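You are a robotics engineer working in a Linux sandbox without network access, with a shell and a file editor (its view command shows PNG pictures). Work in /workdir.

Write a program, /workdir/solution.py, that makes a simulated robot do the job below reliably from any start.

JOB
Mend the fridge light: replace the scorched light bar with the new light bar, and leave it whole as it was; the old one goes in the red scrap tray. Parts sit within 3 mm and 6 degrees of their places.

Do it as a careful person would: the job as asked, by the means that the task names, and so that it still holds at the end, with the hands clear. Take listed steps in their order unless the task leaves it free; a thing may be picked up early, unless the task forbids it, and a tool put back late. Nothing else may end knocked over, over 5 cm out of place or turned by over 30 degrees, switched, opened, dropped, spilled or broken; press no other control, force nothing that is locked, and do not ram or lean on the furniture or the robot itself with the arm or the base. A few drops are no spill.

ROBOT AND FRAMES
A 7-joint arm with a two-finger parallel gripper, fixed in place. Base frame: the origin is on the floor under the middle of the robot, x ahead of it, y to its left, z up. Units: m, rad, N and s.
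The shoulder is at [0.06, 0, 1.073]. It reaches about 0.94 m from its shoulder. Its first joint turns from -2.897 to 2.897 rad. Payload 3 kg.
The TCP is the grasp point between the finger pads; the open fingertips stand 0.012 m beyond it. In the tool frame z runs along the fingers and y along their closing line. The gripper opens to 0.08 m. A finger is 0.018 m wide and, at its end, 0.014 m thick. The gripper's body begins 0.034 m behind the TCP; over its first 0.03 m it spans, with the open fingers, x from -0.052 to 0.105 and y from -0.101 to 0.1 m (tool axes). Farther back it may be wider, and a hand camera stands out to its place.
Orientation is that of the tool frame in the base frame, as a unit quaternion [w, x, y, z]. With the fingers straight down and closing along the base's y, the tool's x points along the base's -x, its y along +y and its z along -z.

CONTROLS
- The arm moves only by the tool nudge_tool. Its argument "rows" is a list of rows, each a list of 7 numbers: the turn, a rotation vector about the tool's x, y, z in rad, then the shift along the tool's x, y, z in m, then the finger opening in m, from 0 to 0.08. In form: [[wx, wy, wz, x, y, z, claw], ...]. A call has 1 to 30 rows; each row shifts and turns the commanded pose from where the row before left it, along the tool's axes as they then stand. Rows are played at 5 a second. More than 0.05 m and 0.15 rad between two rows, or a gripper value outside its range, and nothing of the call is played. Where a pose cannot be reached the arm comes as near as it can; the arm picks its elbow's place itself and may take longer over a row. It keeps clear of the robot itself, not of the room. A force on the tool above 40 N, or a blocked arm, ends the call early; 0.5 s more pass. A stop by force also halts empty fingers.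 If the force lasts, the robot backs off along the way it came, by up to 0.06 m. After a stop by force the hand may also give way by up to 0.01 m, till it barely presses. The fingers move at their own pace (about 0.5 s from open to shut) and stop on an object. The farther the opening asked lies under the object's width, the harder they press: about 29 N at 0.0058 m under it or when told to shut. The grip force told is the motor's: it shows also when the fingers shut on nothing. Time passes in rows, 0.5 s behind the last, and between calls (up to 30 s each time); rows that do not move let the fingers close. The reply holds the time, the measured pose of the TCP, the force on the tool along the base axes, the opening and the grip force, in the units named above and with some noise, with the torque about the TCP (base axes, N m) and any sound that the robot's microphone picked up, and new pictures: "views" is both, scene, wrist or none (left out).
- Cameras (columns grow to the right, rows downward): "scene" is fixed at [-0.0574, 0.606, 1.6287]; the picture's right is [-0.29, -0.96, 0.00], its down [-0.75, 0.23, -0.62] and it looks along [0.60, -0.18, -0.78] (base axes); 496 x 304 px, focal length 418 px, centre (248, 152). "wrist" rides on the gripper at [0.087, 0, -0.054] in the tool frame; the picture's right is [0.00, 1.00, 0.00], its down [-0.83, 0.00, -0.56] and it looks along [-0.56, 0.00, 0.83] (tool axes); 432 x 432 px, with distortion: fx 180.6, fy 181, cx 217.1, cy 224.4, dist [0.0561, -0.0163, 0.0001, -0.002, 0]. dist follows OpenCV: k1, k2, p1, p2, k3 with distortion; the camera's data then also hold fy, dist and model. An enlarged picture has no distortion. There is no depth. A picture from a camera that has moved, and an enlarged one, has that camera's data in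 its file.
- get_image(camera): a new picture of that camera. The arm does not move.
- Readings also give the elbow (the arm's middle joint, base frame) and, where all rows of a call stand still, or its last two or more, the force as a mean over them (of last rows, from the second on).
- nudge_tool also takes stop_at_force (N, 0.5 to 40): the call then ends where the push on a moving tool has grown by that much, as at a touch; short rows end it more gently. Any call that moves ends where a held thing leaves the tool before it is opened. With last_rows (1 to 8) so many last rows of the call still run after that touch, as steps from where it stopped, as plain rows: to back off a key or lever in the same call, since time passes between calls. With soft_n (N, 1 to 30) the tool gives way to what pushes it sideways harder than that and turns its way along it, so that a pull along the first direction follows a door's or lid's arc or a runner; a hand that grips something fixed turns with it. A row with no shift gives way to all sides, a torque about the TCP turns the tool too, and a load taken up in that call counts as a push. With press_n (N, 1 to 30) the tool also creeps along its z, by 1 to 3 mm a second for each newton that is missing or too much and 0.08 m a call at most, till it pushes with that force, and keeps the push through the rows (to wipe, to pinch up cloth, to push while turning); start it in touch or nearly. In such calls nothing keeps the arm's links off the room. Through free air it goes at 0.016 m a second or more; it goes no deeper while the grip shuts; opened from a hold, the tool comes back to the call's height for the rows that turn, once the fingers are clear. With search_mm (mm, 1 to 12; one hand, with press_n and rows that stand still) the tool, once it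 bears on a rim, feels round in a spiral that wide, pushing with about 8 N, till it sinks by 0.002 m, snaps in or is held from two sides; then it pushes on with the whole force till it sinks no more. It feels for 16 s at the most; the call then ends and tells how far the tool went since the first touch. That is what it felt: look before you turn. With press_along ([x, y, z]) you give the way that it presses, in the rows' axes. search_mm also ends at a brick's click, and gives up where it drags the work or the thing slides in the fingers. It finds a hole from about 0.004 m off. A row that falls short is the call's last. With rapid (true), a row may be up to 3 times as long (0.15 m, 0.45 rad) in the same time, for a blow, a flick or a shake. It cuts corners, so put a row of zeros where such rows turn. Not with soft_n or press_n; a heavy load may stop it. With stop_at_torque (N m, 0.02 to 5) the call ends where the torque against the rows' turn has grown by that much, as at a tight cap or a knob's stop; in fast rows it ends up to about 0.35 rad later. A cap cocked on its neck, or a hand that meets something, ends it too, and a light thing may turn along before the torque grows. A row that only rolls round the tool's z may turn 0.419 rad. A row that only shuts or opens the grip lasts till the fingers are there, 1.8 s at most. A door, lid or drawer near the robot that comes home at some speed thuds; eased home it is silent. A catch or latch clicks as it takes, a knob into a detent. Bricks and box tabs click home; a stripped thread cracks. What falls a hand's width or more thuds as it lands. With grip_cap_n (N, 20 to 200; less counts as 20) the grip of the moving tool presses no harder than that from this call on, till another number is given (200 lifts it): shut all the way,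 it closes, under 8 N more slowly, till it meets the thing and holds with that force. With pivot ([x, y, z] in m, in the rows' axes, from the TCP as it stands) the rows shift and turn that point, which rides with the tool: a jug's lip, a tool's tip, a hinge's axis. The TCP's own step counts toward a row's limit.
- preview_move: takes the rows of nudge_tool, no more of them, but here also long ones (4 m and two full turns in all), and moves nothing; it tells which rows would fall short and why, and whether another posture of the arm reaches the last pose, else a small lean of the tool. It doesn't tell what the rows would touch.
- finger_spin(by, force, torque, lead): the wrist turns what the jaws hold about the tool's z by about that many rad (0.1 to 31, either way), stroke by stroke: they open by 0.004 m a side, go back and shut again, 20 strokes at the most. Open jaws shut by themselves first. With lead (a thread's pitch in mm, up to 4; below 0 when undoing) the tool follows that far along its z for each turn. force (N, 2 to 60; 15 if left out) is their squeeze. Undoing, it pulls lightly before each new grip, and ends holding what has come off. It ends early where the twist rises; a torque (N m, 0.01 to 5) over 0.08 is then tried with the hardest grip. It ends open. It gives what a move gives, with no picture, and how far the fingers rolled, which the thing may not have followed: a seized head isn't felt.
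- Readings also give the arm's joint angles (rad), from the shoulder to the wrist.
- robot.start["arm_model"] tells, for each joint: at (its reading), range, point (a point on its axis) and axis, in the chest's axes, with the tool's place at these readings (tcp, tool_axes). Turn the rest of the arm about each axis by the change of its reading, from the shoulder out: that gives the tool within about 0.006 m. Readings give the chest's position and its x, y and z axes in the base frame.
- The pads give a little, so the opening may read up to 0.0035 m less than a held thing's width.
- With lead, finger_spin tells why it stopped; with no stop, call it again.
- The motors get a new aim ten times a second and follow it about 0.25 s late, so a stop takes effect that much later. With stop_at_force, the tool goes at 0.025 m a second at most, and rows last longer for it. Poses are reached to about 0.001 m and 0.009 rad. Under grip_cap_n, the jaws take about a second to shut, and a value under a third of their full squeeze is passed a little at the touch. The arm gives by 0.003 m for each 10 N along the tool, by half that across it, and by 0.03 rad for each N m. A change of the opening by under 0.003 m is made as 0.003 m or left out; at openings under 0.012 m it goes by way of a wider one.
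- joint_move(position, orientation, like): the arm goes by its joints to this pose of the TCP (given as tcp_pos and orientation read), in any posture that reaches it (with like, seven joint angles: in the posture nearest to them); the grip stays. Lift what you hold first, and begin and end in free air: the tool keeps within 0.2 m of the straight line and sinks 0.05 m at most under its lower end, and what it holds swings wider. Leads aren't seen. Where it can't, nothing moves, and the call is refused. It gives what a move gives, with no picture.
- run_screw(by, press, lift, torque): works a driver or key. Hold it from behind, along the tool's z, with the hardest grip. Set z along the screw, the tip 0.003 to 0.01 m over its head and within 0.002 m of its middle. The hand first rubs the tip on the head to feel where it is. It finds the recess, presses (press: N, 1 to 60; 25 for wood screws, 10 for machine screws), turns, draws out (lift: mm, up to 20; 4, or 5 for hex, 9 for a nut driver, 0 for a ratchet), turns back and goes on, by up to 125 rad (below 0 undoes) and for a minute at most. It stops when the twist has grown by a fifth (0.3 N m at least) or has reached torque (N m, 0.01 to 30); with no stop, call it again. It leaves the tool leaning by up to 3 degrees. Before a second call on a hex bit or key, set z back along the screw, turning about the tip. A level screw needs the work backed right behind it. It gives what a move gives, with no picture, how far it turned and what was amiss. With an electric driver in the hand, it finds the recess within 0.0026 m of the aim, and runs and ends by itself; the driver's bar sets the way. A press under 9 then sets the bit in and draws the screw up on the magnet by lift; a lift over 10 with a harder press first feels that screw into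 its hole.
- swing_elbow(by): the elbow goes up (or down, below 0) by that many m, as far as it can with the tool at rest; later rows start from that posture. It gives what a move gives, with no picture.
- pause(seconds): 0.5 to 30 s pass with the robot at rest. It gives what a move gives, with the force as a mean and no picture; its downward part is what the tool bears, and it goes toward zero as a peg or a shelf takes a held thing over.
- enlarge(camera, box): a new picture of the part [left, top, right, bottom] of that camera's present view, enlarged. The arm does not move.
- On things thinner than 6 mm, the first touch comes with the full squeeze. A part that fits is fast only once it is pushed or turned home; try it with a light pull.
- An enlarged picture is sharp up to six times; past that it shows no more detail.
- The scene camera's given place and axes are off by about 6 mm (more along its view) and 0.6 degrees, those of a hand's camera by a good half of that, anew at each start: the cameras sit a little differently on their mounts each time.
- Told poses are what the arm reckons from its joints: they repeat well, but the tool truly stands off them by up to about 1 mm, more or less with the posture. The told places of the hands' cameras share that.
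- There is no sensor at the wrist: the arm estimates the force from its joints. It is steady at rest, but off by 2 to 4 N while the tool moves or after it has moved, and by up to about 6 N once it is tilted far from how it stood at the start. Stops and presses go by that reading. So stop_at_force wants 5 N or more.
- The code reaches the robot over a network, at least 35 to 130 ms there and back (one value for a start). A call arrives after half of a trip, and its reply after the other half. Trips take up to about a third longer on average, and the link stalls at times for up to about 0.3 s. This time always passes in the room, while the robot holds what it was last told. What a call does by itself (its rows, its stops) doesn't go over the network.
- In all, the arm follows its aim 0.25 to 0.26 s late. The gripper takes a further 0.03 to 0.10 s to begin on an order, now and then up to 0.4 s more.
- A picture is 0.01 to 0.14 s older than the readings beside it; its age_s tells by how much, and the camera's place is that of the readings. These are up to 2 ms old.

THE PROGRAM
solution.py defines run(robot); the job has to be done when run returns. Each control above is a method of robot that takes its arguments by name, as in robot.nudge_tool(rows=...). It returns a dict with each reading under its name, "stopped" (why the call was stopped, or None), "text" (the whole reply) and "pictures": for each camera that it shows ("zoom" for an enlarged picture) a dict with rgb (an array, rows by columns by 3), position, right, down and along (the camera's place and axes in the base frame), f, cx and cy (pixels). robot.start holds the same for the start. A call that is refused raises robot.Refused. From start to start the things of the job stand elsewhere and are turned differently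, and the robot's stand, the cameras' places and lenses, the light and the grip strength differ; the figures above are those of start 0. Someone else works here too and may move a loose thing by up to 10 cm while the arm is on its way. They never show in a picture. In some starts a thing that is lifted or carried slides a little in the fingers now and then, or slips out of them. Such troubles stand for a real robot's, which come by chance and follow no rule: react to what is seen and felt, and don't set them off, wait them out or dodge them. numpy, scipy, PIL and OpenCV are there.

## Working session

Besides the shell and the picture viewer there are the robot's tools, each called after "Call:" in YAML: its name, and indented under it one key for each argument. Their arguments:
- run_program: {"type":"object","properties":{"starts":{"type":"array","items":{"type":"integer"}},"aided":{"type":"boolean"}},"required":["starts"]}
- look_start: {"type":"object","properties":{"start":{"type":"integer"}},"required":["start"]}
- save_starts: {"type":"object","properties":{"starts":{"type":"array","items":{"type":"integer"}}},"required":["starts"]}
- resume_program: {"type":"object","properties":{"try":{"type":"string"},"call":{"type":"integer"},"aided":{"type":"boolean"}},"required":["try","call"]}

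Start 0 reads:
t: 0.0
tcp_pos: [0.4273, 0.0837, 1.0655]
orientation: [0.0, 0.0, 1.0, 0.0]
force: [0.0, 0.0, 0.0]
wrist_torque: [0.0, 0.0, 0.0]
width: 0.0799
grip_force: 0.0
joint angles: [0.209, -0.524, 0.014, 2.604, 0.007, 1.061, 0.218]
elbow: [-0.0249, -0.0169, 1.388]
chest position: [0.0, -0.0002, 1.0731]
chest axes: [[1.0, 0.0, 0.0], [0.0, 1.0, 0.0], [0.0, 0.0, 1.0]]
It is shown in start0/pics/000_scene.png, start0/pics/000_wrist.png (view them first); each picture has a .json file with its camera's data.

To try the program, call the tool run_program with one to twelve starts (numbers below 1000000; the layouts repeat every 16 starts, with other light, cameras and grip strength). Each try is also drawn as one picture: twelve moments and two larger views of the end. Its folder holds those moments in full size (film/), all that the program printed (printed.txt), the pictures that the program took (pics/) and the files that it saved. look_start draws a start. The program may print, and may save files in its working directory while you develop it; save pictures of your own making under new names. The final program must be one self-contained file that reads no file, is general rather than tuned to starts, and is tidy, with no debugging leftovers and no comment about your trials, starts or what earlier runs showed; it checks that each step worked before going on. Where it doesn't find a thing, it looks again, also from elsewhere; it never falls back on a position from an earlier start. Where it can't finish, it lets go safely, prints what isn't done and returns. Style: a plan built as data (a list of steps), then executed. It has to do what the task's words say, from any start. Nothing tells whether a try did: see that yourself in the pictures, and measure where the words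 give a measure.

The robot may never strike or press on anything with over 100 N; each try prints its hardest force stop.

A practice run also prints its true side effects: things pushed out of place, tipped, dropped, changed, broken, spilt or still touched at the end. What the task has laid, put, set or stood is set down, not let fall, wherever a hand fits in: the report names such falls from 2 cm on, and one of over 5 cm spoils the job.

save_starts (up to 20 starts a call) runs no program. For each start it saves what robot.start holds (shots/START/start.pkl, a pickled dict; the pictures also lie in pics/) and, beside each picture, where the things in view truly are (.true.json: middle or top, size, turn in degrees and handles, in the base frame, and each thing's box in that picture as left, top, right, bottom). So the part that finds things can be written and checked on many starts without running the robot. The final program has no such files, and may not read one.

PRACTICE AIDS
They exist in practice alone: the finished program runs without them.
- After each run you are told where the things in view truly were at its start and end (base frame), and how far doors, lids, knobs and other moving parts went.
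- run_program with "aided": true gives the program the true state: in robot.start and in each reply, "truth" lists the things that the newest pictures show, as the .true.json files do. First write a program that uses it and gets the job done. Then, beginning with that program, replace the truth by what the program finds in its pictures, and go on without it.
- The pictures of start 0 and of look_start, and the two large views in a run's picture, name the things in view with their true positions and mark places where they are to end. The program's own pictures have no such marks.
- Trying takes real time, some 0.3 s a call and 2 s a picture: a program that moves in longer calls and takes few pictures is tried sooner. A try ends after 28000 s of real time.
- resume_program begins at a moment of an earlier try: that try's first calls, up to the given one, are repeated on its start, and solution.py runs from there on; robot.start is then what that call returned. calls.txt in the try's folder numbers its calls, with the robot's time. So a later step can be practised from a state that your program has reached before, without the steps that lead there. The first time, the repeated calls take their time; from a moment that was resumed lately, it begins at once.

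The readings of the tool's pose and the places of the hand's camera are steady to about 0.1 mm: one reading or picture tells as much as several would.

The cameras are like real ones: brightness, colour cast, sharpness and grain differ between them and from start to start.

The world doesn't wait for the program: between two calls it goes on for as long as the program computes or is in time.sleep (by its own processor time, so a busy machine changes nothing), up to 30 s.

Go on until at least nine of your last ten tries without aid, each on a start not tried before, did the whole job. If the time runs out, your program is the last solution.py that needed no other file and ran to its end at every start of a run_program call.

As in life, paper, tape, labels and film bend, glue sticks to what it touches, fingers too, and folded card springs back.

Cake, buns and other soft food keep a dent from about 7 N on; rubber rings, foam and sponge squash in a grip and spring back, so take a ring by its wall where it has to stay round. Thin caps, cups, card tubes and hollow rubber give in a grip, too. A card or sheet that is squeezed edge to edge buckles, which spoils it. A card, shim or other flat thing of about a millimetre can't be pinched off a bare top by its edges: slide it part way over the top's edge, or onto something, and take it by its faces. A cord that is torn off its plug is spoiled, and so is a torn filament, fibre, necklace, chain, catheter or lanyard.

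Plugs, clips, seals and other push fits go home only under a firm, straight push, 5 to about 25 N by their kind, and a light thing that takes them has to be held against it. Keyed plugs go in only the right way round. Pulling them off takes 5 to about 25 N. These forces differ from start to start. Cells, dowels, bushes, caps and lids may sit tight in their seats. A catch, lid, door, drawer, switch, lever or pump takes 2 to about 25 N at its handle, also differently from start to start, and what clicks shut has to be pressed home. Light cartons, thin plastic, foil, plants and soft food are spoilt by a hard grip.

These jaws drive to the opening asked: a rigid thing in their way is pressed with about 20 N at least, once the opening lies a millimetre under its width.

```bash
cd /workdir; ls -laR . | head -50; cat start0/pics/*.json
```

```text
.:
total 16
drwxr-xr-x  4 agent agent 4096 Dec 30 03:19 .
drwxr-xr-x 22 root  root  4096 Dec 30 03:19 ..
drwxr-xr-x  2 agent agent 4096 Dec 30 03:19 pics
drwxr-xr-x  3 agent agent 4096 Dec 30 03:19 start0

./pics:
total 8
drwxr-xr-x 2 agent agent 4096 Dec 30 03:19 .
drwxr-xr-x 4 agent agent 4096 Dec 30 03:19 ..

./start0:
total 12
drwxr-xr-x 3 agent agent 4096 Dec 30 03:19 .
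drwxr-xr-x 4 agent agent 4096 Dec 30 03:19 ..
drwxr-xr-x 2 agent agent 4096 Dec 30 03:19 pics

./start0/pics:
total 448
drwxr-xr-x 2 agent agent   4096 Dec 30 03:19 .
drwxr-xr-x 3 agent agent   4096 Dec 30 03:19 ..
-rw-r--r-- 1 agent agent    199 Jan  1  1970 000_scene.json
-rw-r--r-- 1 agent agent 220808 Jan  1  1970 000_scene.png
-rw-r--r-- 1 agent agent    274 Jan  1  1970 000_wrist.json
-rw-r--r-- 1 agent agent 219002 Jan  1  1970 000_wrist.png
{"position": [-0.0574, 0.606, 1.6287], "right": [-0.2906, -0.9568, 0.0], "down": [-0.7489, 0.2275, -0.6224], "along": [0.5955, -0.1809, -0.7827], "f": 417.6, "cx": 248.0, "cy": 152.0, "age_s": 0.068}{"position": [0.3411, 0.0838, 1.1188], "right": [-0.0007, 1.0, -0.0003], "down": [0.8274, 0.0008, 0.5616], "along": [0.5616, 0.0001, -0.8275], "f": 180.6, "cx": 217.1, "cy": 224.4, "fy": 181.0, "dist": [0.0561, -0.0163, 0.0001, -0.002, 0], "model": "radial", "age_s": 0.091}
```

View /workdir/start0/pics/000_scene.png

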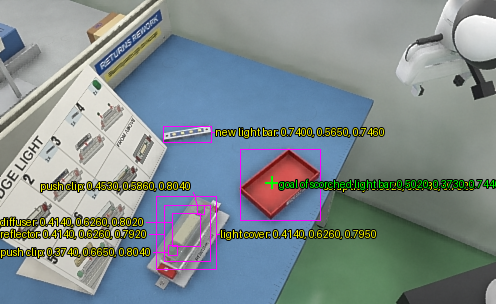

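View /workdir/start0/pics/000_wrist.png

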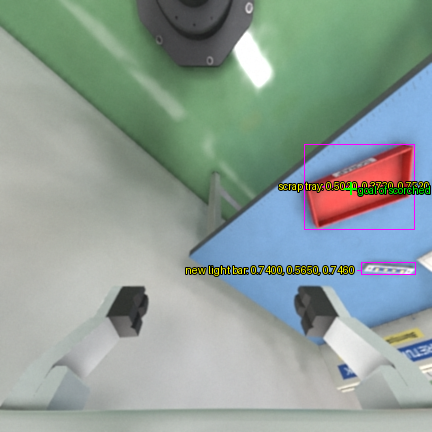

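Call:
save_starts:
  starts: [0,1,2,3,4,5,6,7,8,9,10,11,12,13,14,15]

```text
shots/0: start.pkl, pics/000_scene.true.json, pics/000_wrist.true.json
shots/1: start.pkl, pics/000_scene.true.json, pics/000_wrist.true.json
shots/2: start.pkl, pics/000_scene.true.json, pics/000_wrist.true.json
shots/3: start.pkl, pics/000_scene.true.json, pics/000_wrist.true.json
shots/4: start.pkl, pics/000_scene.true.json, pics/000_wrist.true.json
shots/5: start.pkl, pics/000_scene.true.json, pics/000_wrist.true.json
shots/6: start.pkl, pics/000_scene.true.json, pics/000_wrist.true.json
shots/7: start.pkl, pics/000_scene.true.json, pics/000_wrist.true.json
shots/8: start.pkl, pics/000_scene.true.json, pics/000_wrist.true.json
shots/9: start.pkl, pics/000_scene.true.json, pics/000_wrist.true.json
shots/10: start.pkl, pics/000_scene.true.json, pics/000_wrist.true.json
shots/11: start.pkl, pics/000_scene.true.json, pics/000_wrist.true.json
shots/12: start.pkl, pics/000_scene.true.json, pics/000_wrist.true.json
shots/13: start.pkl, pics/000_scene.true.json, pics/000_wrist.true.json
shots/14: start.pkl, pics/000_scene.true.json, pics/000_wrist.true.json
shots/15: start.pkl, pics/000_scene.true.json, pics/000_wrist.true.json
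```

Call:
look_start:
  start: 1

```text
t: 0.0
tcp_pos: [0.2352, 0.3235, 1.0311]
orientation: [0.001, 0.0, 1.0, 0.0]
force: [0.0, 0.0, 0.0]
wrist_torque: [0.0, 0.0, 0.0]
width: 0.08
grip_force: 0.1
joint angles: [1.058, -0.513, 0.017, 2.69, 0.009, 0.963, 1.066]
elbow: [0.0181, -0.0718, 1.3891]
chest position: [-0.0001, -0.0001, 1.0729]
chest axes: [[1.0, 0.0002, 0.0], [-0.0002, 1.0, 0.0], [0.0, 0.0, 1.0]]
pictures: runs/002_start1/pics/000_scene.png, runs/002_start1/pics/000_wrist.png
```

```bash
cd /workdir; ls -R shots/0 runs; cat shots/0/pics/*.true.json; python3 -c "
import pickle
s=pickle.load(open('shots/0/start.pkl','rb'))
for k,v in s.items():
    if k!='pictures': print(k,':',v)
    else: print({c:{kk:(vv if kk!='rgb' else vv.shape) for kk,vv in p.items()} for c,p in v.items()})
"; nproc; free -g; python3 -V; pip list 2>/dev/null
```

```text
runs:
002_start1

runs/002_start1:
pics

runs/002_start1/pics:
000_scene.json
000_scene.png
000_wrist.json
000_wrist.png

shots/0:
pics
start.pkl

shots/0/pics:
000_scene.json
000_scene.png
000_scene.true.json
000_wrist.json
000_wrist.png
000_wrist.true.json
{"time_s": 0.0, "things": [{"name": "new light bar", "centre": [0.74, 0.565, 0.746], "size": [0.132, 0.024, 0.012], "yaw": 85.0, "tilt": 0, "foot_top_z": [0.74, 0.752], "box": [163, 126, 211, 142]}, {"name": "reflector", "centre": [0.414, 0.626, 0.792], "size": [0.136, 0.034, 0.013], "yaw": -45.0, "tilt": 0, "foot_top_z": [0.786, 0.799], "box": [164, 205, 210, 261]}, {"name": "diffuser", "centre": [0.414, 0.626, 0.802], "size": [0.076, 0.026, 0.013], "yaw": -45.0, "tilt": 0, "foot_top_z": [0.796, 0.809], "box": [172, 213, 200, 246]}, {"name": "push clip", "centre": [0.374, 0.665, 0.804], "size": [0.016, 0.016, 0.015], "yaw": -45.0, "tilt": 0, "foot_top_z": [0.796, 0.811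], "box": [168, 245, 177, 255]}, {"name": "push clip", "centre": [0.453, 0.586, 0.804], "size": [0.016, 0.016, 0.015], "yaw": -45.0, "tilt": 0, "foot_top_z": [0.796, 0.811], "box": [197, 205, 204, 214]}, {"name": "light cover", "centre": [0.414, 0.626, 0.795], "size": [0.154, 0.05, 0.042], "yaw": -45.0, "tilt": 0, "foot_top_z": [0.774, 0.816], "box": [156, 196, 216, 269]}, {"name": "red scrap tray", "top": [0.502, 0.373, 0.744], "size": [0.168, 0.098], "yaw": -63.0}, {"name": "scrap tray", "centre": [0.502, 0.373, 0.752], "size": [0.18, 0.11, 0.024], "yaw": -63.0, "tilt": 0, "foot_top_z": [0.74, 0.764], "box": [240, 149, 320, 220]}]}{"time_s": 0.0, "things": [{"name": "new light bar", "centre": [0.74, 0.565, 0.746], "size": [0.132, 0.024, 0.012], "yaw": 85.0, "tilt": 0, "foot_top_z": [0.74, 0.752], "box": [361, 262, 415, 274]}, {"name": "reflector", "centre": [0.414, 0.626, 0.792], "size": [0.136, 0.034, 0.013], "yaw": -45.0, "tilt": 0, "foot_top_z": [0.786, 0.799]}, {"name": "diffuser", "centre": [0.414, 0.626, 0.802], "size": [0.076, 0.026, 0.013], "yaw": -45.0, "tilt": 0, "foot_top_z": [0.796, 0.809]}, {"name": "push clip", "centre": [0.374, 0.665, 0.804], "size": [0.016, 0.016, 0.015], "yaw": -45.0, "tilt": 0, "foot_top_z": [0.796, 0.811]}, {"name": "push clip", "centre": [0.453, 0.586, 0.804], "size": [0.016, 0.016, 0.015], "yaw": -45.0, "tilt": 0, "foot_top_z": [0.796, 0.811]}, {"name": "light cover", "centre": [0.414, 0.626, 0.795], "size": [0.154, 0.05, 0.042], "yaw": -45.0, "tilt": 0, "foot_top_z": [0.774, 0.816]}, {"name": "red scrap tray", "top": [0.502, 0.373, 0.744], "size": [0.168, 0.098], "yaw": -63.0}, {"name": "scrap tray", "centre": [0.502, 0.373, 0.752], "size": [0.18, 0.11, 0.024], "yaw": -63.0, "tilt": 0, "foot_top_z": [0.74, 0.764], "box": [304, 144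, 414, 229]}]}stopped : None
text : t: 0.0
tcp_pos: [0.4273, 0.0837, 1.0655]
orientation: [0.0, 0.0, 1.0, 0.0]
force: [0.0, 0.0, 0.0]
wrist_torque: [0.0, 0.0, 0.0]
width: 0.0799
grip_force: 0.0
joint angles: [0.209, -0.524, 0.014, 2.604, 0.007, 1.061, 0.218]
elbow: [-0.0249, -0.0169, 1.388]
chest position: [0.0, -0.0002, 1.0731]
chest axes: [[1.0, 0.0, 0.0], [0.0, 1.0, 0.0], [0.0, 0.0, 1.0]]
t : 0.0
tcp_pos : [0.4273, 0.0837, 1.0655]
orientation : [0.0, 0.0, 1.0, 0.0]
force : [0.0, 0.0, 0.0]
wrist_torque : [0.0, 0.0, 0.0]
width : 0.0799
grip_force : 0.0
joint angles : [0.209, -0.524, 0.014, 2.604, 0.007, 1.061, 0.218]
elbow : [-0.0249, -0.0169, 1.388]
chest position : [0.0, -0.0002, 1.0731]
chest axes : [[1.0, 0.0, 0.0], [0.0, 1.0, 0.0], [0.0, 0.0, 1.0]]
{'scene': {'position': array([-0.0574,  0.606 ,  1.6287]), 'right': array([-0.2906, -0.9568,  0.    ]), 'down': array([-0.7489,  0.2275, -0.6224]), 'along': array([ 0.5955, -0.1809, -0.7827]), 'f': 417.6, 'cx': 248.0, 'cy': 152.0, 'age_s': 0.068, 'rgb': (304, 496, 3)}, 'wrist': {'position': array([0.3411, 0.0838, 1.1188]), 'right': array([-7.e-04,  1.e+00, -3.e-04]), 'down': array([8.274e-01, 8.000e-04, 5.616e-01]), 'along': array([ 5.616e-01,  1.000e-04, -8.275e-01]), 'f': 180.6, 'cx': 217.1, 'cy': 224.4, 'fy': 181.0, 'dist': array([ 0.0561, -0.0163,  0.0001, -0.002 ,  0.    ]), 'model': 'radial', 'age_s': 0.091, 'rgb': (432, 432, 3)}}
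arm_model : {'at': [0.20944, -0.52395, 0.01379, 2.60455, 0.00785, 1.06099, 0.21764], 'range': [[-2.86234, 2.86234], [-1.72788, 1.72788], [-2.86234, 2.86234], [0.10472, 3.03687], [-2.86234, 2.86234], [-0.57596, 3.12414], [-3.64774, 2.07694]], 'point': [[0.06, 0.0, 0.0], [0.06, 0.0, 0.0], [-0.0946, -0.0329, 0.2736], [-0.025, -0.0169, 0.3149], [0.3414, 0.0648, 0.1994], [0.3414, 0.0648, 0.1994], [0.4273, 0.0838, 0.0924]], 'axis': [[0.0, 0.0, 1.0], [-0.208, 0.9781, 0.0], [-0.4893, -0.1041, 0.8659], [-0.2197, 0.9756, -0.0069], [0.8522, 0.1884, -0.4881], [-0.216, 0.9764, -0.0001], [0.0, -0.0001, -1.0]], 'slides': [False, False, False, False, False, False, False], 'tcp': [0.4273, 0.0838, -0.0076], 'tool_axes': [[-1.0, -0.0001, 0.0], [-0.0001, 1.0, -0.0001], [0.0, -0.0001, -1.0]]}
2
               total        used        free      shared  buff/cache   available
Mem:               3           0           3           0           0           3
Swap:              0           0           0
Python 3.13.15
```

```bash
cd /workdir; python3 -c "
import pickle,numpy as np,cv2
ims=[]
for i in range(16):
    s=pickle.load(open(f'shots/{i}/start.pkl','rb'))
    im=s['pictures']['scene']['rgb']; print(i,im.shape,s['tcp_pos'],s['pictures']['scene']['position'],s['pictures']['scene']['f'],s['pictures']['wrist']['f'])
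    ims.append(im)
m=np.vstack([np.hstack(ims[4*r:4*r+4]) for r in range(4)])
cv2.imwrite('pics/all_scene.png',m[:,:,::-1])
"
```

```text
0 (304, 496, 3) [0.4273, 0.0837, 1.0655] [-0.0574  0.606   1.6287] 417.6 180.6
1 (304, 496, 3) [0.2352, 0.3235, 1.0311] [ 0.2548 -0.2001  1.0645] 417.6 180.6
2 (304, 496, 3) [0.3936, 0.3408, 1.1029] [-0.3693  0.7985  1.4896] 417.6 180.6
3 (304, 496, 3) [0.4295, 0.2257, 1.0856] [0.0862 0.7695 1.3222] 417.6 180.6
4 (304, 496, 3) [0.4263, 0.2315, 1.0943] [-0.2849  0.4176  1.4597] 417.6 180.6
5 (304, 496, 3) [0.255, 0.3446, 1.0319] [-0.1106  0.6185  1.7136] 415.1 180.6
6 (304, 496, 3) [0.1877, 0.4971, 1.0872] [-0.2663  0.5756  1.5292] 417.6 180.6
7 (304, 496, 3) [0.3466, 0.4397, 1.0877] [-0.4531  0.7156  1.5634] 417.6 180.6
8 (304, 496, 3) [0.4172, 0.3043, 1.0502] [-0.4726  0.5812  1.3465] 417.6 180.6
9 (304, 496, 3) [0.4135, 0.2463, 1.0581] [-0.253   0.8197  1.6267] 417.6 180.6
10 (304, 496, 3) [0.2858, 0.4153, 1.0537] [-0.3428  0.6249  1.4274] 417.6 180.6
11 (304, 496, 3) [0.528, 0.0519, 1.0109] [0.0611 0.9527 1.4069] 417.6 180.6
12 (304, 496, 3) [0.2303, 0.3064, 1.004] [-0.1799  0.8093  1.5616] 406.6 180.6
13 (304, 496, 3) [0.4449, 0.234, 1.0227] [-0.3474  0.7568  1.6188] 417.6 180.6
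14 (304, 496, 3) [0.442, 0.2328, 1.0806] [-0.1965  0.6942  1.5801] 417.6 180.6
15 (304, 496, 3) [0.4538, 0.3274, 1.014] [0.0935 0.9244 1.4066] 417.6 180.6
```

View /workdir/pics/all_scene.png

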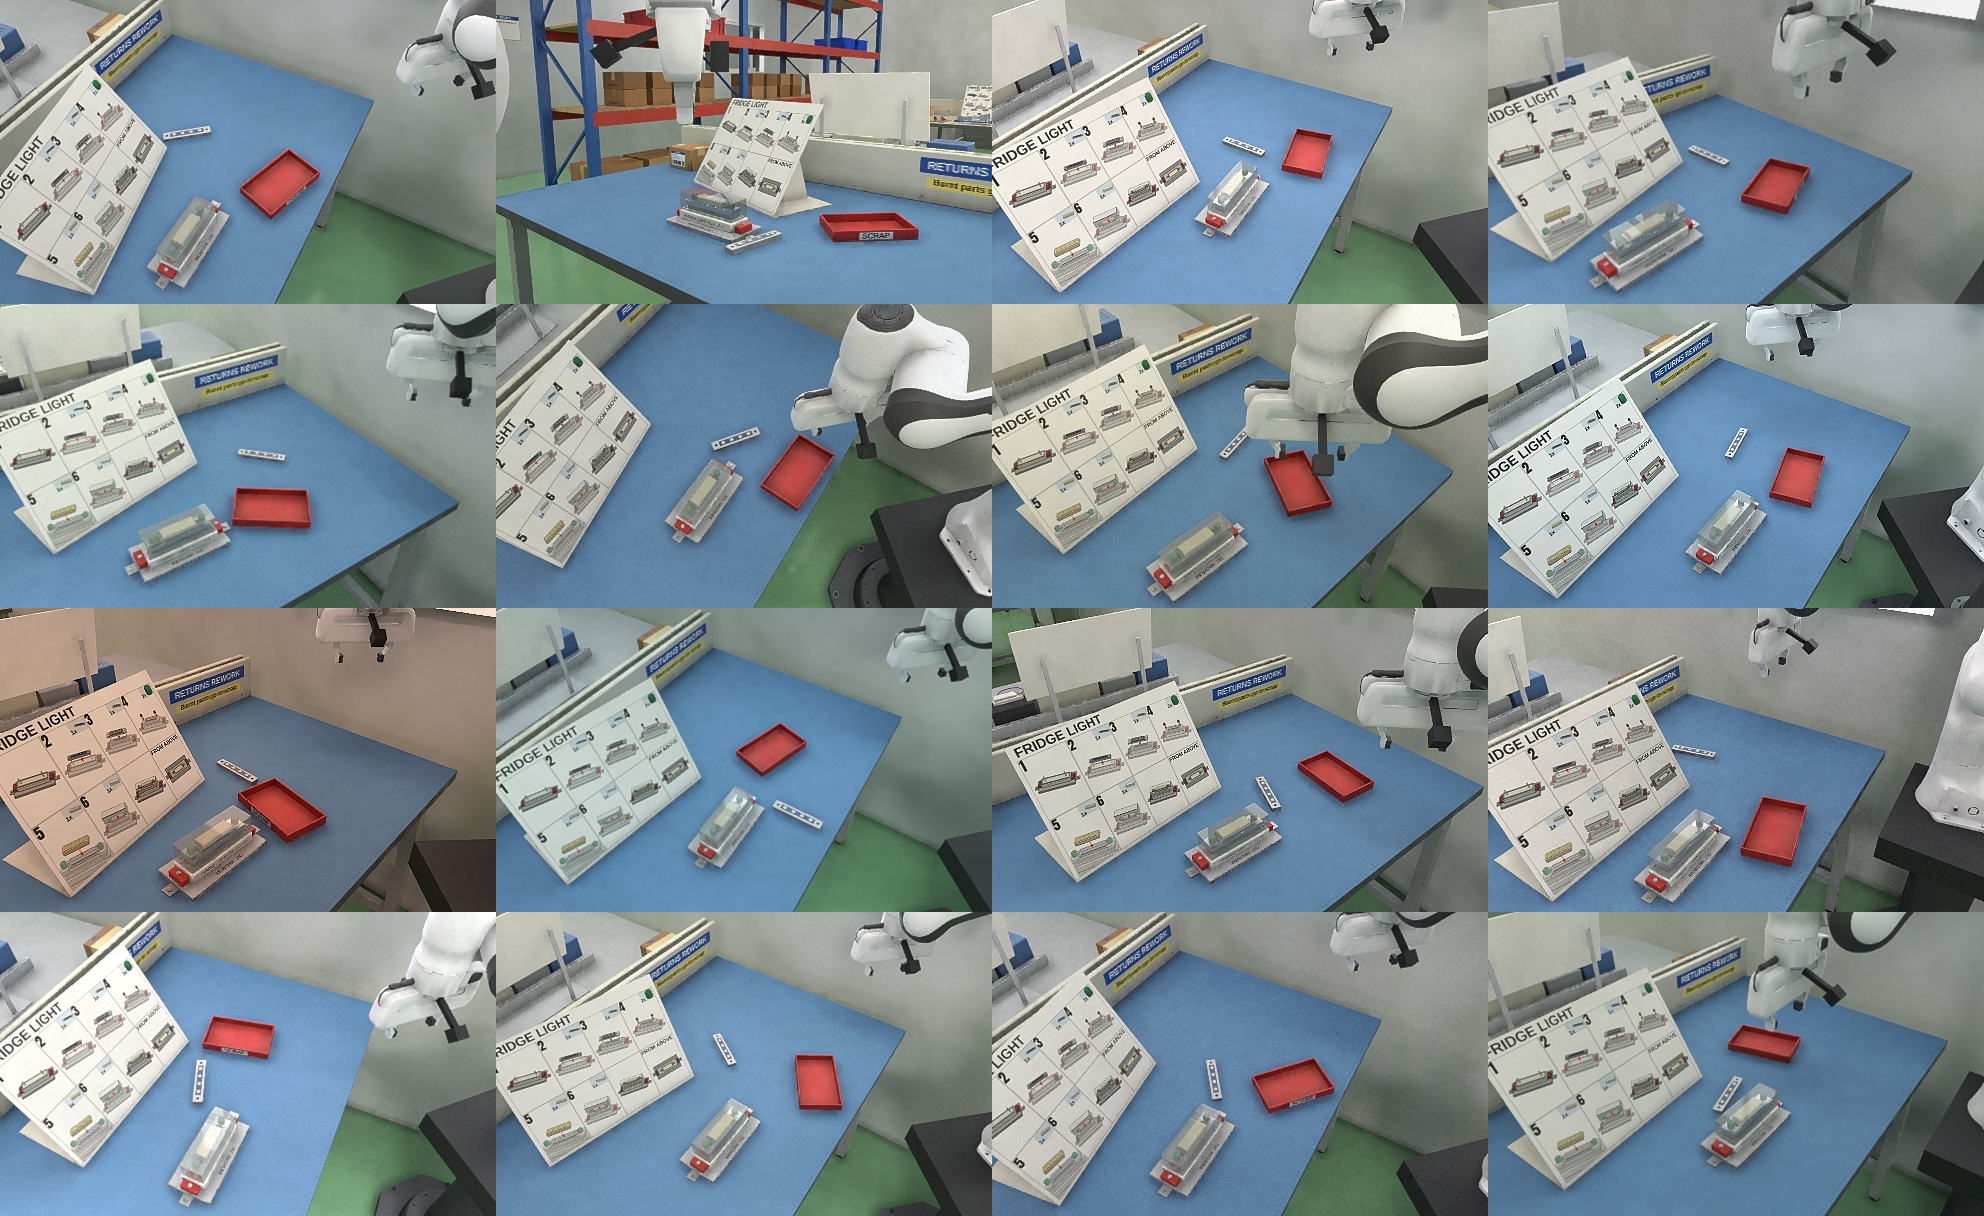

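```bash
cd /workdir; python3 -c "
import json
for i in range(16):
    print('--',i)
    seen={}
    for c in ['scene','wrist']:
        for t in json.load(open(f'shots/{i}/pics/000_{c}.true.json'))['things']:
            seen[(t['name'],tuple(t.get('centre',t.get('top'))))]=t
    for k,t in seen.items():
        if t['name'] in('red scrap tray',): continue
        print('  ',t['name'],k[1],t['size'],t['yaw'],t.get('foot_top_z'))
"
```

```text
-- 0
   new light bar (0.74, 0.565, 0.746) [0.132, 0.024, 0.012] 85.0 [0.74, 0.752]
   reflector (0.414, 0.626, 0.792) [0.136, 0.034, 0.013] -45.0 [0.786, 0.799]
   diffuser (0.414, 0.626, 0.802) [0.076, 0.026, 0.013] -45.0 [0.796, 0.809]
   push clip (0.374, 0.665, 0.804) [0.016, 0.016, 0.015] -45.0 [0.796, 0.811]
   push clip (0.453, 0.586, 0.804) [0.016, 0.016, 0.015] -45.0 [0.796, 0.811]
   light cover (0.414, 0.626, 0.795) [0.154, 0.05, 0.042] -45.0 [0.774, 0.816]
   scrap tray (0.502, 0.373, 0.752) [0.18, 0.11, 0.024] -63.0 [0.74, 0.764]
-- 1
   new light bar (0.353, 0.588, 0.746) [0.132, 0.024, 0.012] 34.0 [0.74, 0.752]
   reflector (0.272, 0.697, 0.792) [0.136, 0.034, 0.013] -45.0 [0.786, 0.799]
   diffuser (0.272, 0.697, 0.802) [0.076, 0.026, 0.013] -45.0 [0.796, 0.809]
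   push clip (0.312, 0.657, 0.804) [0.016, 0.016, 0.015] -45.0 [0.796, 0.811]
   light cover (0.272, 0.697, 0.795) [0.154, 0.05, 0.042] -45.0 [0.774, 0.816]
   scorched light bar (0.272, 0.697, 0.78) [0.132, 0.024, 0.012] -45.0 [0.774, 0.786]
-- 2
   new light bar (0.551, 0.542, 0.746) [0.132, 0.024, 0.012] 44.0 [0.74, 0.752]
   reflector (0.343, 0.626, 0.792) [0.136, 0.034, 0.013] -45.0 [0.786, 0.799]
   diffuser (0.343, 0.626, 0.802) [0.076, 0.026, 0.013] -45.0 [0.796, 0.809]
   push clip (0.303, 0.665, 0.804) [0.016, 0.016, 0.015] -45.0 [0.796, 0.811]
   push clip (0.383, 0.586, 0.804) [0.016, 0.016, 0.015] -45.0 [0.796, 0.811]
   light cover (0.343, 0.626, 0.795) [0.154, 0.05, 0.042] -45.0 [0.774, 0.816]
   scorched light bar (0.343, 0.626, 0.78) [0.132, 0.024, 0.012] -45.0 [0.774, 0.786]
   scrap tray (0.473, 0.373, 0.752) [0.18, 0.11, 0.024] -34.0 [0.74, 0.764]
-- 3
   new light bar (0.82, 0.13, 0.746) [0.132, 0.024, 0.012] -174.0 [0.74, 0.752]
   reflector (0.635, 0.45, 0.792) [0.136, 0.034, 0.013] -90.0 [0.786, 0.799]
   diffuser (0.635, 0.45, 0.802) [0.076, 0.026, 0.013] -90.0 [0.796, 0.809]
   push clip (0.635, 0.506, 0.804) [0.016, 0.016, 0.015] -90.0 [0.796, 0.811]
   push clip (0.635, 0.394, 0.804) [0.016, 0.016, 0.015] -90.0 [0.796, 0.811]
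   light cover (0.635, 0.45, 0.795) [0.154, 0.05, 0.042] -90.0 [0.774, 0.816]
   scorched light bar (0.635, 0.45, 0.78) [0.132, 0.024, 0.012] -90.0 [0.774, 0.786]
   scrap tray (0.598, 0.107, 0.752) [0.18, 0.11, 0.024] -70.0 [0.74, 0.764]
-- 4
   new light bar (0.63, 0.587, 0.746) [0.132, 0.024, 0.012] -90.0 [0.74, 0.752]
   reflector (0.272, 0.697, 0.792) [0.136, 0.034, 0.013] -45.0 [0.786, 0.799]
   diffuser (0.272, 0.697, 0.802) [0.076, 0.026, 0.013] -45.0 [0.796, 0.809]
   push clip (0.233, 0.736, 0.804) [0.016, 0.016, 0.015] -45.0 [0.796, 0.811]
   push clip (0.312, 0.657, 0.804) [0.016, 0.016, 0.015] -45.0 [0.796, 0.811]
   light cover (0.272, 0.697, 0.795) [0.154, 0.05, 0.042] -45.0 [0.774, 0.816]
   scorched light bar (0.272, 0.697, 0.78) [0.132, 0.024, 0.012] -45.0 [0.774, 0.786]
-- 5
   new light bar (0.424, 0.517, 0.746) [0.132, 0.024, 0.012] -80.0 [0.74, 0.752]
   reflector (0.272, 0.626, 0.792) [0.136, 0.034, 0.013] -45.0 [0.786, 0.799]
   diffuser (0.272, 0.626, 0.802) [0.076, 0.026, 0.013] -45.0 [0.796, 0.809]
   push clip (0.233, 0.665, 0.804) [0.016, 0.016, 0.015] -45.0 [0.796, 0.811]
   push clip (0.312, 0.586, 0.804) [0.016, 0.016, 0.015] -45.0 [0.796, 0.811]
   light cover (0.272, 0.626, 0.795) [0.154, 0.05, 0.042] -45.0 [0.774, 0.816]
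   scorched light bar (0.272, 0.626, 0.78) [0.132, 0.024, 0.012] -45.0 [0.774, 0.786]
   scrap tray (0.296, 0.381, 0.752) [0.18, 0.11, 0.024] -48.0 [0.74, 0.764]
-- 6
   new light bar (0.557, 0.639, 0.746) [0.132, 0.024, 0.012] 151.0 [0.74, 0.752]
   reflector (0.201, 0.697, 0.792) [0.136, 0.034, 0.013] -45.0 [0.786, 0.799]
   diffuser (0.201, 0.697, 0.802) [0.076, 0.026, 0.013] -45.0 [0.796, 0.809]
   push clip (0.162, 0.736, 0.804) [0.016, 0.016, 0.015] -45.0 [0.796, 0.811]
   push clip (0.241, 0.657, 0.804) [0.016, 0.016, 0.015] -45.0 [0.796, 0.811]
   light cover (0.201, 0.697, 0.795) [0.154, 0.05, 0.042] -45.0 [0.774, 0.816]
   scorched light bar (0.201, 0.697, 0.78) [0.132, 0.024, 0.012] -45.0 [0.774, 0.786]
   scrap tray (0.423, 0.481, 0.752) [0.18, 0.11, 0.024] 20.0 [0.74, 0.764]
-- 7
   new light bar (0.442, 0.546, 0.746) [0.132, 0.024, 0.012] -31.0 [0.74, 0.752]
   reflector (0.131, 0.626, 0.792) [0.136, 0.034, 0.013] -45.0 [0.786, 0.799]
   diffuser (0.131, 0.626, 0.802) [0.076, 0.026, 0.013] -45.0 [0.796, 0.809]
   push clip (0.091, 0.665, 0.804) [0.016, 0.016, 0.015] -45.0 [0.796, 0.811]
   push clip (0.17, 0.586, 0.804) [0.016, 0.016, 0.015] -45.0 [0.796, 0.811]
   light cover (0.131, 0.626, 0.795) [0.154, 0.05, 0.042] -45.0 [0.774, 0.816]
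   scorched light bar (0.131, 0.626, 0.78) [0.132, 0.024, 0.012] -45.0 [0.774, 0.786]
   scrap tray (0.276, 0.409, 0.752) [0.18, 0.11, 0.024] -30.0 [0.74, 0.764]
-- 8
   new light bar (0.43, 0.579, 0.746) [0.132, 0.024, 0.012] 43.0 [0.74, 0.752]
   reflector (0.131, 0.626, 0.792) [0.136, 0.034, 0.013] -45.0 [0.786, 0.799]
   diffuser (0.131, 0.626, 0.802) [0.076, 0.026, 0.013] -45.0 [0.796, 0.809]
   push clip (0.091, 0.665, 0.804) [0.016, 0.016, 0.015] -45.0 [0.796, 0.811]
   push clip (0.17, 0.586, 0.804) [0.016, 0.016, 0.015] -45.0 [0.796, 0.811]
   light cover (0.131, 0.626, 0.795) [0.154, 0.05, 0.042] -45.0 [0.774, 0.816]
   scorched light bar (0.131, 0.626, 0.78) [0.132, 0.024, 0.012] -45.0 [0.774, 0.786]
   scrap tray (0.27, 0.483, 0.752) [0.18, 0.11, 0.024] -147.0 [0.74, 0.764]
-- 9
   new light bar (0.307, 0.55, 0.746) [0.132, 0.024, 0.012] -134.0 [0.74, 0.752]
   reflector (0.307, 0.732, 0.792) [0.136, 0.034, 0.013] -45.0 [0.786, 0.799]
   diffuser (0.307, 0.732, 0.802) [0.076, 0.026, 0.013] -45.0 [0.796, 0.809]
   push clip (0.268, 0.772, 0.804) [0.016, 0.016, 0.015] -45.0 [0.796, 0.811]
   light cover (0.307, 0.732, 0.795) [0.154, 0.05, 0.042] -45.0 [0.774, 0.816]
-- 10
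   new light bar (0.503, 0.673, 0.746) [0.132, 0.024, 0.012] -156.0 [0.74, 0.752]
   reflector (0.307, 0.732, 0.792) [0.136, 0.034, 0.013] -45.0 [0.786, 0.799]
   diffuser (0.307, 0.732, 0.802) [0.076, 0.026, 0.013] -45.0 [0.796, 0.809]
   push clip (0.268, 0.772, 0.804) [0.016, 0.016, 0.015] -45.0 [0.796, 0.811]
   push clip (0.347, 0.692, 0.804) [0.016, 0.016, 0.015] -45.0 [0.796, 0.811]
   light cover (0.307, 0.732, 0.795) [0.154, 0.05, 0.042] -45.0 [0.774, 0.816]
   scorched light bar (0.307, 0.732, 0.78) [0.132, 0.024, 0.012] -45.0 [0.774, 0.786]
   scrap tray (0.594, 0.498, 0.752) [0.18, 0.11, 0.024] 40.0 [0.74, 0.764]
-- 11
   new light bar (0.717, 0.165, 0.746) [0.132, 0.024, 0.012] -167.0 [0.74, 0.752]
   reflector (0.485, 0.5, 0.792) [0.136, 0.034, 0.013] -90.0 [0.786, 0.799]
   diffuser (0.485, 0.5, 0.802) [0.076, 0.026, 0.013] -90.0 [0.796, 0.809]
   push clip (0.485, 0.556, 0.804) [0.016, 0.016, 0.015] -90.0 [0.796, 0.811]
   push clip (0.485, 0.444, 0.804) [0.016, 0.016, 0.015] -90.0 [0.796, 0.811]
   light cover (0.485, 0.5, 0.795) [0.154, 0.05, 0.042] -90.0 [0.774, 0.816]
   scorched light bar (0.485, 0.5, 0.78) [0.132, 0.024, 0.012] -90.0 [0.774, 0.786]
   scrap tray (0.364, 0.325, 0.752) [0.18, 0.11, 0.024] -75.0 [0.74, 0.764]
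-- 12
   new light bar (0.441, 0.698, 0.746) [0.132, 0.024, 0.012] -21.0 [0.74, 0.752]
   reflector (0.237, 0.732, 0.792) [0.136, 0.034, 0.013] -45.0 [0.786, 0.799]
   diffuser (0.237, 0.732, 0.802) [0.076, 0.026, 0.013] -45.0 [0.796, 0.809]
   push clip (0.197, 0.771, 0.804) [0.016, 0.016, 0.015] -45.0 [0.796, 0.811]
   push clip (0.276, 0.692, 0.804) [0.016, 0.016, 0.015] -45.0 [0.796, 0.811]
   light cover (0.237, 0.732, 0.795) [0.154, 0.05, 0.042] -45.0 [0.774, 0.816]
-- 13
   new light bar (0.509, 0.642, 0.746) [0.132, 0.024, 0.012] -168.0 [0.74, 0.752]
   reflector (0.202, 0.697, 0.792) [0.136, 0.034, 0.013] -45.0 [0.786, 0.799]
   diffuser (0.202, 0.697, 0.802) [0.076, 0.026, 0.013] -45.0 [0.796, 0.809]
   push clip (0.162, 0.736, 0.804) [0.016, 0.016, 0.015] -45.0 [0.796, 0.811]
   light cover (0.202, 0.697, 0.795) [0.154, 0.05, 0.042] -45.0 [0.774, 0.816]
   scrap tray (0.338, 0.412, 0.752) [0.18, 0.11, 0.024] -11.0 [0.74, 0.764]
-- 14
   new light bar (0.497, 0.573, 0.746) [0.132, 0.024, 0.012] -5.0 [0.74, 0.752]
   reflector (0.307, 0.661, 0.792) [0.136, 0.034, 0.013] -45.0 [0.786, 0.799]
   diffuser (0.307, 0.661, 0.802) [0.076, 0.026, 0.013] -45.0 [0.796, 0.809]
   push clip (0.268, 0.701, 0.804) [0.016, 0.016, 0.015] -45.0 [0.796, 0.811]
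   push clip (0.347, 0.622, 0.804) [0.016, 0.016, 0.015] -45.0 [0.796, 0.811]
   light cover (0.307, 0.661, 0.795) [0.154, 0.05, 0.042] -45.0 [0.774, 0.816]
   scrap tray (0.424, 0.384, 0.752) [0.18, 0.11, 0.024] -84.0 [0.74, 0.764]
-- 15
   new light bar (0.592, 0.336, 0.746) [0.132, 0.024, 0.012] 106.0 [0.74, 0.752]
   reflector (0.485, 0.4, 0.792) [0.136, 0.034, 0.013] -90.0 [0.786, 0.799]
   diffuser (0.485, 0.4, 0.802) [0.076, 0.026, 0.013] -90.0 [0.796, 0.809]
   push clip (0.485, 0.456, 0.804) [0.016, 0.016, 0.015] -90.0 [0.796, 0.811]
   push clip (0.485, 0.344, 0.804) [0.016, 0.016, 0.015] -90.0 [0.796, 0.811]
   light cover (0.485, 0.4, 0.795) [0.154, 0.05, 0.042] -90.0 [0.774, 0.816]
   scorched light bar (0.485, 0.4, 0.78) [0.132, 0.024, 0.012] -90.0 [0.774, 0.786]
   scrap tray (0.649, 0.106, 0.752) [0.18, 0.11, 0.024] 16.0 [0.74, 0.764]
   leaflet (0.772, 0.537, 0.873) [0.42, 0.193, 0.265] -86.0 [0.74, 1.005]
```

```bash
mkdir -p /workdir/dev; cd /workdir; cat > dev/base.py <<'EOF'
import numpy as np, cv2, pickle
from scipy.spatial.transform import Rotation as Rot

def quat_R(q):
    return Rot.from_quat([q[1], q[2], q[3], q[0]]).as_matrix()
def R_quat(R):
    q = Rot.from_matrix(R).as_quat()
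    return [float(q[3]), float(q[0]), float(q[1]), float(q[2])]
def down(yaw):
    """tool x along heading yaw, z down"""
    c, s = np.cos(yaw), np.sin(yaw)
    return np.array([[c, s, 0], [s, -c, 0], [0, 0, -1.]])
def rows_between(p0, R0, p1, R1, claw, step=0.04, turn=0.13):
    rv = Rot.from_matrix(R0.T @ R1).as_rotvec()
    n = max(1, int(np.ceil(np.linalg.norm(p1-p0)/step)), int(np.ceil(np.linalg.norm(rv)/turn)))
    rows = []; R = R0
    for i in range(n):
        rows.append([*map(float, rv/n), *map(float, R.T @ (p1-p0)/n), float(claw)])
        R = R @ Rot.from_rotvec(rv/n).as_matrix()
    return rows
class Arm:
    def __init__(s, robot):
        s.r = robot; s.last = robot.start; s.claw = 0.08; s.n = 0
    @property
    def p(s): return np.array(s.last['tcp_pos'], float)
    @property
    def R(s): return quat_R(s.last['orientation'])
    def go(s, p, R=None, claw=None, step=0.04, **kw):
        if claw is not None: s.claw = claw
        R = s.R if R is None else R
        rows = rows_between(s.p, s.R, np.array(p, float), R, s.claw, step)
        while len(rows) > 30:
            s.last = s.r.nudge_tool(rows=rows[:30]); rows = rows[30:]
        s.last = s.r.nudge_tool(rows=rows, **kw)
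        s.say('go', np.array(p))
        return s.last
    def say(s, tag, p=None):
        l = s.last
        print(tag, 't', l['t'], 'p', l['tcp_pos'], 'err', None if p is None else np.round((s.p-p)*1000, 1), 'F', l['force'], 'w', l['width'], 'g', l['grip_force'], 'q', l['joint angles'], 'stop', l['stopped'], [x for x in l['text'].split('\n') if 'sound' in x.lower()])
    def keep(s, name, rep):
        pickle.dump(rep, open(name + '.pkl', 'wb'))
        return rep
EOF
cat dev/base.py > solution.py; cat >> solution.py <<'EOF'

def run(robot):
    a = Arm(robot)
    T = {t['name']: t for t in robot.start['truth']}
    print(robot.start['truth'])
    for box in ([0,60,100,160],[0,130,100,230],[0,200,100,300],[80,50,180,150],[80,120,180,220],[80,190,180,290],[100,190,240,290]):
        robot.enlarge(camera='scene', box=box)
    c = np.array(T['light cover']['centre']); yaw = np.radians(T['light cover']['yaw'])
    u = np.array([np.cos(yaw), np.sin(yaw), 0]); v = np.array([-u[1], u[0], 0])
    # camera looks toward -tool x
    for hd, off, z in ((yaw - np.pi/2, -0.0*v, 0.93), (yaw - np.pi/2, -0.0*v, 0.86), (yaw - np.pi, 0*u, 0.93), (yaw - np.pi, 0*u, 0.86), (yaw, 0*u, 0.93), (yaw, 0*u, 0.86)):
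        p = c + off; p[2] = z
        a.go([a.p[0], a.p[1], max(a.p[2], 0.95)])
        a.go([p[0], p[1], 0.97], down(hd))
        r = a.go(p, down(hd), views='wrist')
        z = robot.enlarge(camera='wrist', box=[116,110,316,310])
        print(z['text'])
EOF
```

```text
(no output)
```

Call:
run_program:
  starts: [3]
  aided: true

```text
start 3: the program ran to its end; ended at 21 s after 31 calls; force stops 0; side effects: none; picture: runs/003_start3/film.png
truly, at the start (base frame, m): new light bar middle [0.82, 0.13, 0.746], turned -174.0 degrees; reflector middle [0.635, 0.45, 0.792], turned -90.0 degrees; diffuser middle [0.635, 0.45, 0.802], turned -90.0 degrees; push clip middle [0.635, 0.506, 0.804], turned -90.0 degrees; push clip middle [0.635, 0.394, 0.804], turned -90.0 degrees; light cover middle [0.635, 0.45, 0.795], turned -90.0 degrees; scorched light bar middle [0.635, 0.45, 0.78], turned -90.0 degrees; red scrap tray top [0.598, 0.107, 0.744], turned -70.0 degrees; scrap tray middle [0.598, 0.107, 0.752], turned -70.0 degrees
truly, at the end (base frame, m): new light bar middle [0.82, 0.13, 0.746], turned -174.0 degrees; reflector middle [0.635, 0.45, 0.792], turned -90.0 degrees; diffuser middle [0.635, 0.45, 0.802], turned -90.0 degrees; push clip middle [0.635, 0.506, 0.804], turned -90.0 degrees; push clip middle [0.635, 0.394, 0.804], turned -90.0 degrees; light cover middle [0.635, 0.45, 0.795], turned -90.0 degrees; scorched light bar middle [0.635, 0.45, 0.78], turned -90.0 degrees; red scrap tray top [0.598, 0.107, 0.744], turned -70.0 degrees; leaflet middle [0.887, 0.422, 0.873], turned -75.0 degrees; scrap tray middle [0.598, 0.107, 0.752], turned -70.0 degrees
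 -0.7] F [0.1, -0.3, -0.5] w 0.08 g 0.1 q [0.604, 0.691, 0.08, 1.372, -0.059, 1.082, 0.693] stop None []
go t 6.1 p [0.6352, 0.4497, 0.9705] err [ 0.2 -0.3  0.5] F [0.2, -1.1, 0.8] w 0.08 g 0.1 q [0.604, 0.668, 0.082, 1.353, -0.058, 1.122, 0.693] stop None []
go t 7.2 p [0.6351, 0.4509, 0.8603] err [0.1 0.9 0.3] F [0.1, -1.2, -0.2] w 0.08 g 0.1 q [0.609, 0.812, 0.073, 1.401, -0.068, 0.93, 0.7] stop None []
2.19 times; it has an f, cx and cy of its own
go t 8.5 p [0.6345, 0.4495, 0.9497] err [-0.6 -1.4 -0.3] F [-0.5, -0.8, 0.1] w 0.08 g 0.0 q [0.604, 0.688, 0.08, 1.377, -0.059, 1.08, 0.695] stop None []
go t 11.6 p [0.6358, 0.4503, 0.9712] err [0.8 0.3 1.2] F [1.2, -1.3, -0.2] w 0.08 g 0.1 q [0.983, 0.716, -0.449, 1.344, 0.325, 1.148, 2.075] stop None []
go t 12.6 p [0.6346, 0.4497, 0.9304] err [-0.4 -0.3  0.4] F [1.1, -1.0, 0.2] w 0.08 g 0.0 q [0.981, 0.759, -0.433, 1.377, 0.33, 1.079, 2.068] stop None []
2.19 times; it has an f, cx and cy of its own
go t 13.4 p [0.6337, 0.4501, 0.9492] err [-0.9  0.4 -0.8] F [0.2, -1.1, -1.0] w 0.08 g 0.0 q [0.983, 0.735, -0.436, 1.367, 0.318, 1.112, 2.077] stop None []
go t 14.2 p [0.6359, 0.4496, 0.9695] err [ 0.9 -0.4 -0.5] F [0.4, -0.1, 0.1] w 0.08 g 0.0 q [0.979, 0.719, -0.44, 1.34, 0.307, 1.152, 2.072] stop None []
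go t 15.3 p [0.6355, 0.4503, 0.8605] err [0.5 0.3 0.5] F [0.5, -1.2, 0.3] w 0.08 g 0.0 q [0.951, 0.853, -0.386, 1.395, 0.36, 0.96, 2.053] stop None []
2.19 times; it has an f, cx and cy of its own
go t 16.6 p [0.6342, 0.4508, 0.9488] err [-1.3  0.5 -1.2] F [0.6, -1.3, -0.4] w 0.08 g 0.1 q [0.967, 0.731, -0.415, 1.368, 0.311, 1.105, 2.079] stop None []
go t 18.1 p [0.6337, 0.4518, 0.9522] err [ -1.3   1.8 -17.8] F [-0.2, -0.3, 0.3] w 0.08 g 0.1 q [1.447, 1.438, -1.618, 1.292, 1.463, 1.648, 2.07] stop None []
go t 18.9 p [0.6346, 0.4512, 0.9521] err [-0.4  1.2 22.1] F [0.0, -0.1, 0.3] w 0.08 g 0.1 q [1.443, 1.438, -1.616, 1.29, 1.461, 1.648, 2.07] stop None []
2.19 times; it has an f, cx and cy of its own
go t 19.7 p [0.6346, 0.4511, 0.9521] err [ 0.  -0.1  0. ] F [0.0, -0.2, 0.2] w 0.08 g 0.1 q [1.445, 1.438, -1.616, 1.29, 1.461, 1.648, 2.07] stop None []
go t 20.5 p [0.6346, 0.4511, 0.9521] err [ -0.4   1.1 -17.9] F [0.0, -0.2, 0.3] w 0.08 g 0.1 q [1.445, 1.438, -1.616, 1.29, 1.461, 1.648, 2.07] stop None []
go t 21.3 p [0.6346, 0.4511, 0.9521] err [-0.4  1.1 92.1] F [0.0, -0.2, 0.4] w 0.08 g 0.1 q [1.445, 1.438, -1.616, 1.29, 1.461, 1.648, 2.07] stop None []
2.19 times; it has an f, cx and cy of its own
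```

```bash
cd /workdir; ls runs/003_start3 runs/003_start3/pics; cat runs/003_start3/calls.txt | head -40; head -c 3000 runs/003_start3/printed.txt
```

```text
runs/003_start3:
calls.txt
film
film.png
pics
printed.txt
solution.py

runs/003_start3/pics:
000_scene.json
000_scene.png
000_wrist.json
000_wrist.png
001_zoom.json
001_zoom.png
002_zoom.json
002_zoom.png
003_zoom.json
003_zoom.png
004_zoom.json
004_zoom.png
005_zoom.json
005_zoom.png
006_zoom.json
006_zoom.png
007_zoom.json
007_zoom.png
010_wrist.json
010_wrist.png
011_zoom.json
011_zoom.png
015_wrist.json
015_wrist.png
016_zoom.json
016_zoom.png
020_wrist.json
020_wrist.png
021_zoom.json
021_zoom.png
024_wrist.json
024_wrist.png
025_zoom.json
025_zoom.png
029_wrist.json
029_wrist.png
030_zoom.json
030_zoom.png
033_wrist.json
033_wrist.png
034_zoom.json
034_zoom.png
1 0.1 s enlarge
2 0.1 s enlarge
3 0.2 s enlarge
4 0.2 s enlarge
5 0.3 s enlarge
6 0.3 s enlarge
7 0.4 s enlarge
8 1.2 s nudge_tool
9 3.5 s nudge_tool
10 4.5 s nudge_tool
11 4.5 s enlarge
12 5.3 s nudge_tool
13 6.1 s nudge_tool
14 7.2 s nudge_tool
15 7.3 s enlarge
16 8.5 s nudge_tool
17 11.6 s nudge_tool
18 12.6 s nudge_tool
19 12.6 s enlarge
20 13.4 s nudge_tool
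21 14.2 s nudge_tool
22 15.3 s nudge_tool
23 15.4 s enlarge
24 16.6 s nudge_tool
25 18.1 s nudge_tool
26 18.9 s nudge_tool
27 19.0 s enlarge
28 19.7 s nudge_tool
29 20.5 s nudge_tool
30 21.3 s nudge_tool
31 21.3 s enlarge
[{'name': 'new light bar', 'centre': [0.82, 0.13, 0.746], 'size': [0.132, 0.024, 0.012], 'yaw': -174.0, 'tilt': 0, 'foot_top_z': [0.74, 0.752]}, {'name': 'reflector', 'centre': [0.635, 0.45, 0.792], 'size': [0.136, 0.034, 0.013], 'yaw': -90.0, 'tilt': 0, 'foot_top_z': [0.786, 0.799]}, {'name': 'diffuser', 'centre': [0.635, 0.45, 0.802], 'size': [0.076, 0.026, 0.013], 'yaw': -90.0, 'tilt': 0, 'foot_top_z': [0.796, 0.809]}, {'name': 'push clip', 'centre': [0.635, 0.506, 0.804], 'size': [0.016, 0.016, 0.015], 'yaw': -90.0, 'tilt': 0, 'foot_top_z': [0.796, 0.811]}, {'name': 'push clip', 'centre': [0.635, 0.394, 0.804], 'size': [0.016, 0.016, 0.015], 'yaw': -90.0, 'tilt': 0, 'foot_top_z': [0.796, 0.811]}, {'name': 'light cover', 'centre': [0.635, 0.45, 0.795], 'size': [0.154, 0.05, 0.042], 'yaw': -90.0, 'tilt': 0, 'foot_top_z': [0.774, 0.816]}, {'name': 'scorched light bar', 'centre': [0.635, 0.45, 0.78], 'size': [0.132, 0.024, 0.012], 'yaw': -90.0, 'tilt': 0, 'foot_top_z': [0.774, 0.786]}, {'name': 'red scrap tray', 'top': [0.598, 0.107, 0.744], 'size': [0.168, 0.098], 'yaw': -70.0}, {'name': 'scrap tray', 'centre': [0.598, 0.107, 0.752], 'size': [0.18, 0.11, 0.024], 'yaw': -70.0, 'tilt': 0, 'foot_top_z': [0.74, 0.764]}]
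go t 1.2 p [0.4295, 0.2257, 1.0856] err [0. 0. 0.] F [0.0, 0.0, 0.0] w 0.08 g 0.1 q [0.527, -0.358, 0.019, 2.412, 0.009, 1.087, 0.541] stop None []
go t 3.5 p [0.6345, 0.4502, 0.9707] err [-0.5  0.2  0.7] F [1.3, -1.1, -0.3] w 0.08 g 0.0 q [0.606, 0.668, 0.08, 1.351, -0.058, 1.124, 0.693] stop None []
go t 4.5 p [0.6356, 0.4497, 0.9297] err [ 0.6 -0.3 -0.3] F [1.2, -1.4, -0.4] w 0.08 g 0.1 q [0.606, 0.714, 0.079, 1.384, -0.061, 1.045, 0.695] stop None []
2.19 times; it has an f, cx and cy of its own
go t 5.3 p [0.6353, 0.4497, 0.9493] err [-0.3  0.  -0.7] F [0.1, -0.3, -0.5] w 0.08 g 0.1 q [0.604, 0.691, 0.08, 1.372, -0.059, 1.082, 0.693] stop None []
go t 6.1 p [0.6352, 0.4497, 0.9705] err [ 0.2 -0.3  0.5] F [0.2, -1.1, 0.8] w 0.08 g 0.1 q [0.604, 0.668, 0.082, 1.353, -0.058, 1.122, 0.693] stop None []
go t 7.2 p [0.6351, 0.4509, 0.8603] err [0.1 0.9 0.3] F [0.1, -1.2, -0.2] w 0.08 g 0.1 q [0.609, 0.812, 0.073, 1.401, -0.068, 0.93, 0.7] stop None []
2.19 times; it has an f, cx and cy of its own
go t 8.5 p [0.6345, 0.4495, 0.9497] err [-0.6 -1.4 -0.3] F [-0.5, -0.8, 0.1] w 0.08 g 0.0 q [0.604, 0.688, 0.08, 1.377, -0.059, 1.08, 0.695] stop None []
go t 11.6 p [0.6358, 0.4503, 0.9712] err [0.8 0.3 1.2] F [1.2, -1.3, -0.2] w 0.08 g 0.1 q [0.983, 0.716, -0.449, 1.344, 0.325, 1.148, 2.075] stop None []
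go t 12.6 p [0.6346, 0.4497, 0.9304] err [-0.4 -0.3  0.4] F [1.1, -1.0, 0.2] w 0.08 g 0.0 q [0.981, 0.759, -0.433, 1.377, 0.33, 1.079, 2.068] stop None []
2.19 times; it has an f, cx and cy of its own
go t 13.4 p [0.6337, 0.4501, 0.9492] err [-0.9  0.4 -0.8] F [0.2, -1.1, -1.0] w 0.08 g 0.0 q [0.983, 0.735, -0.436, 1.367, 0.318, 1.112, 2.077] stop None []
go t 14.2 p [0.6359, 0.4496, 0.9695] err [ 0.9 -0.4 -0.5] F [0.4, -0.1, 0.1] w 0.08 g 
```

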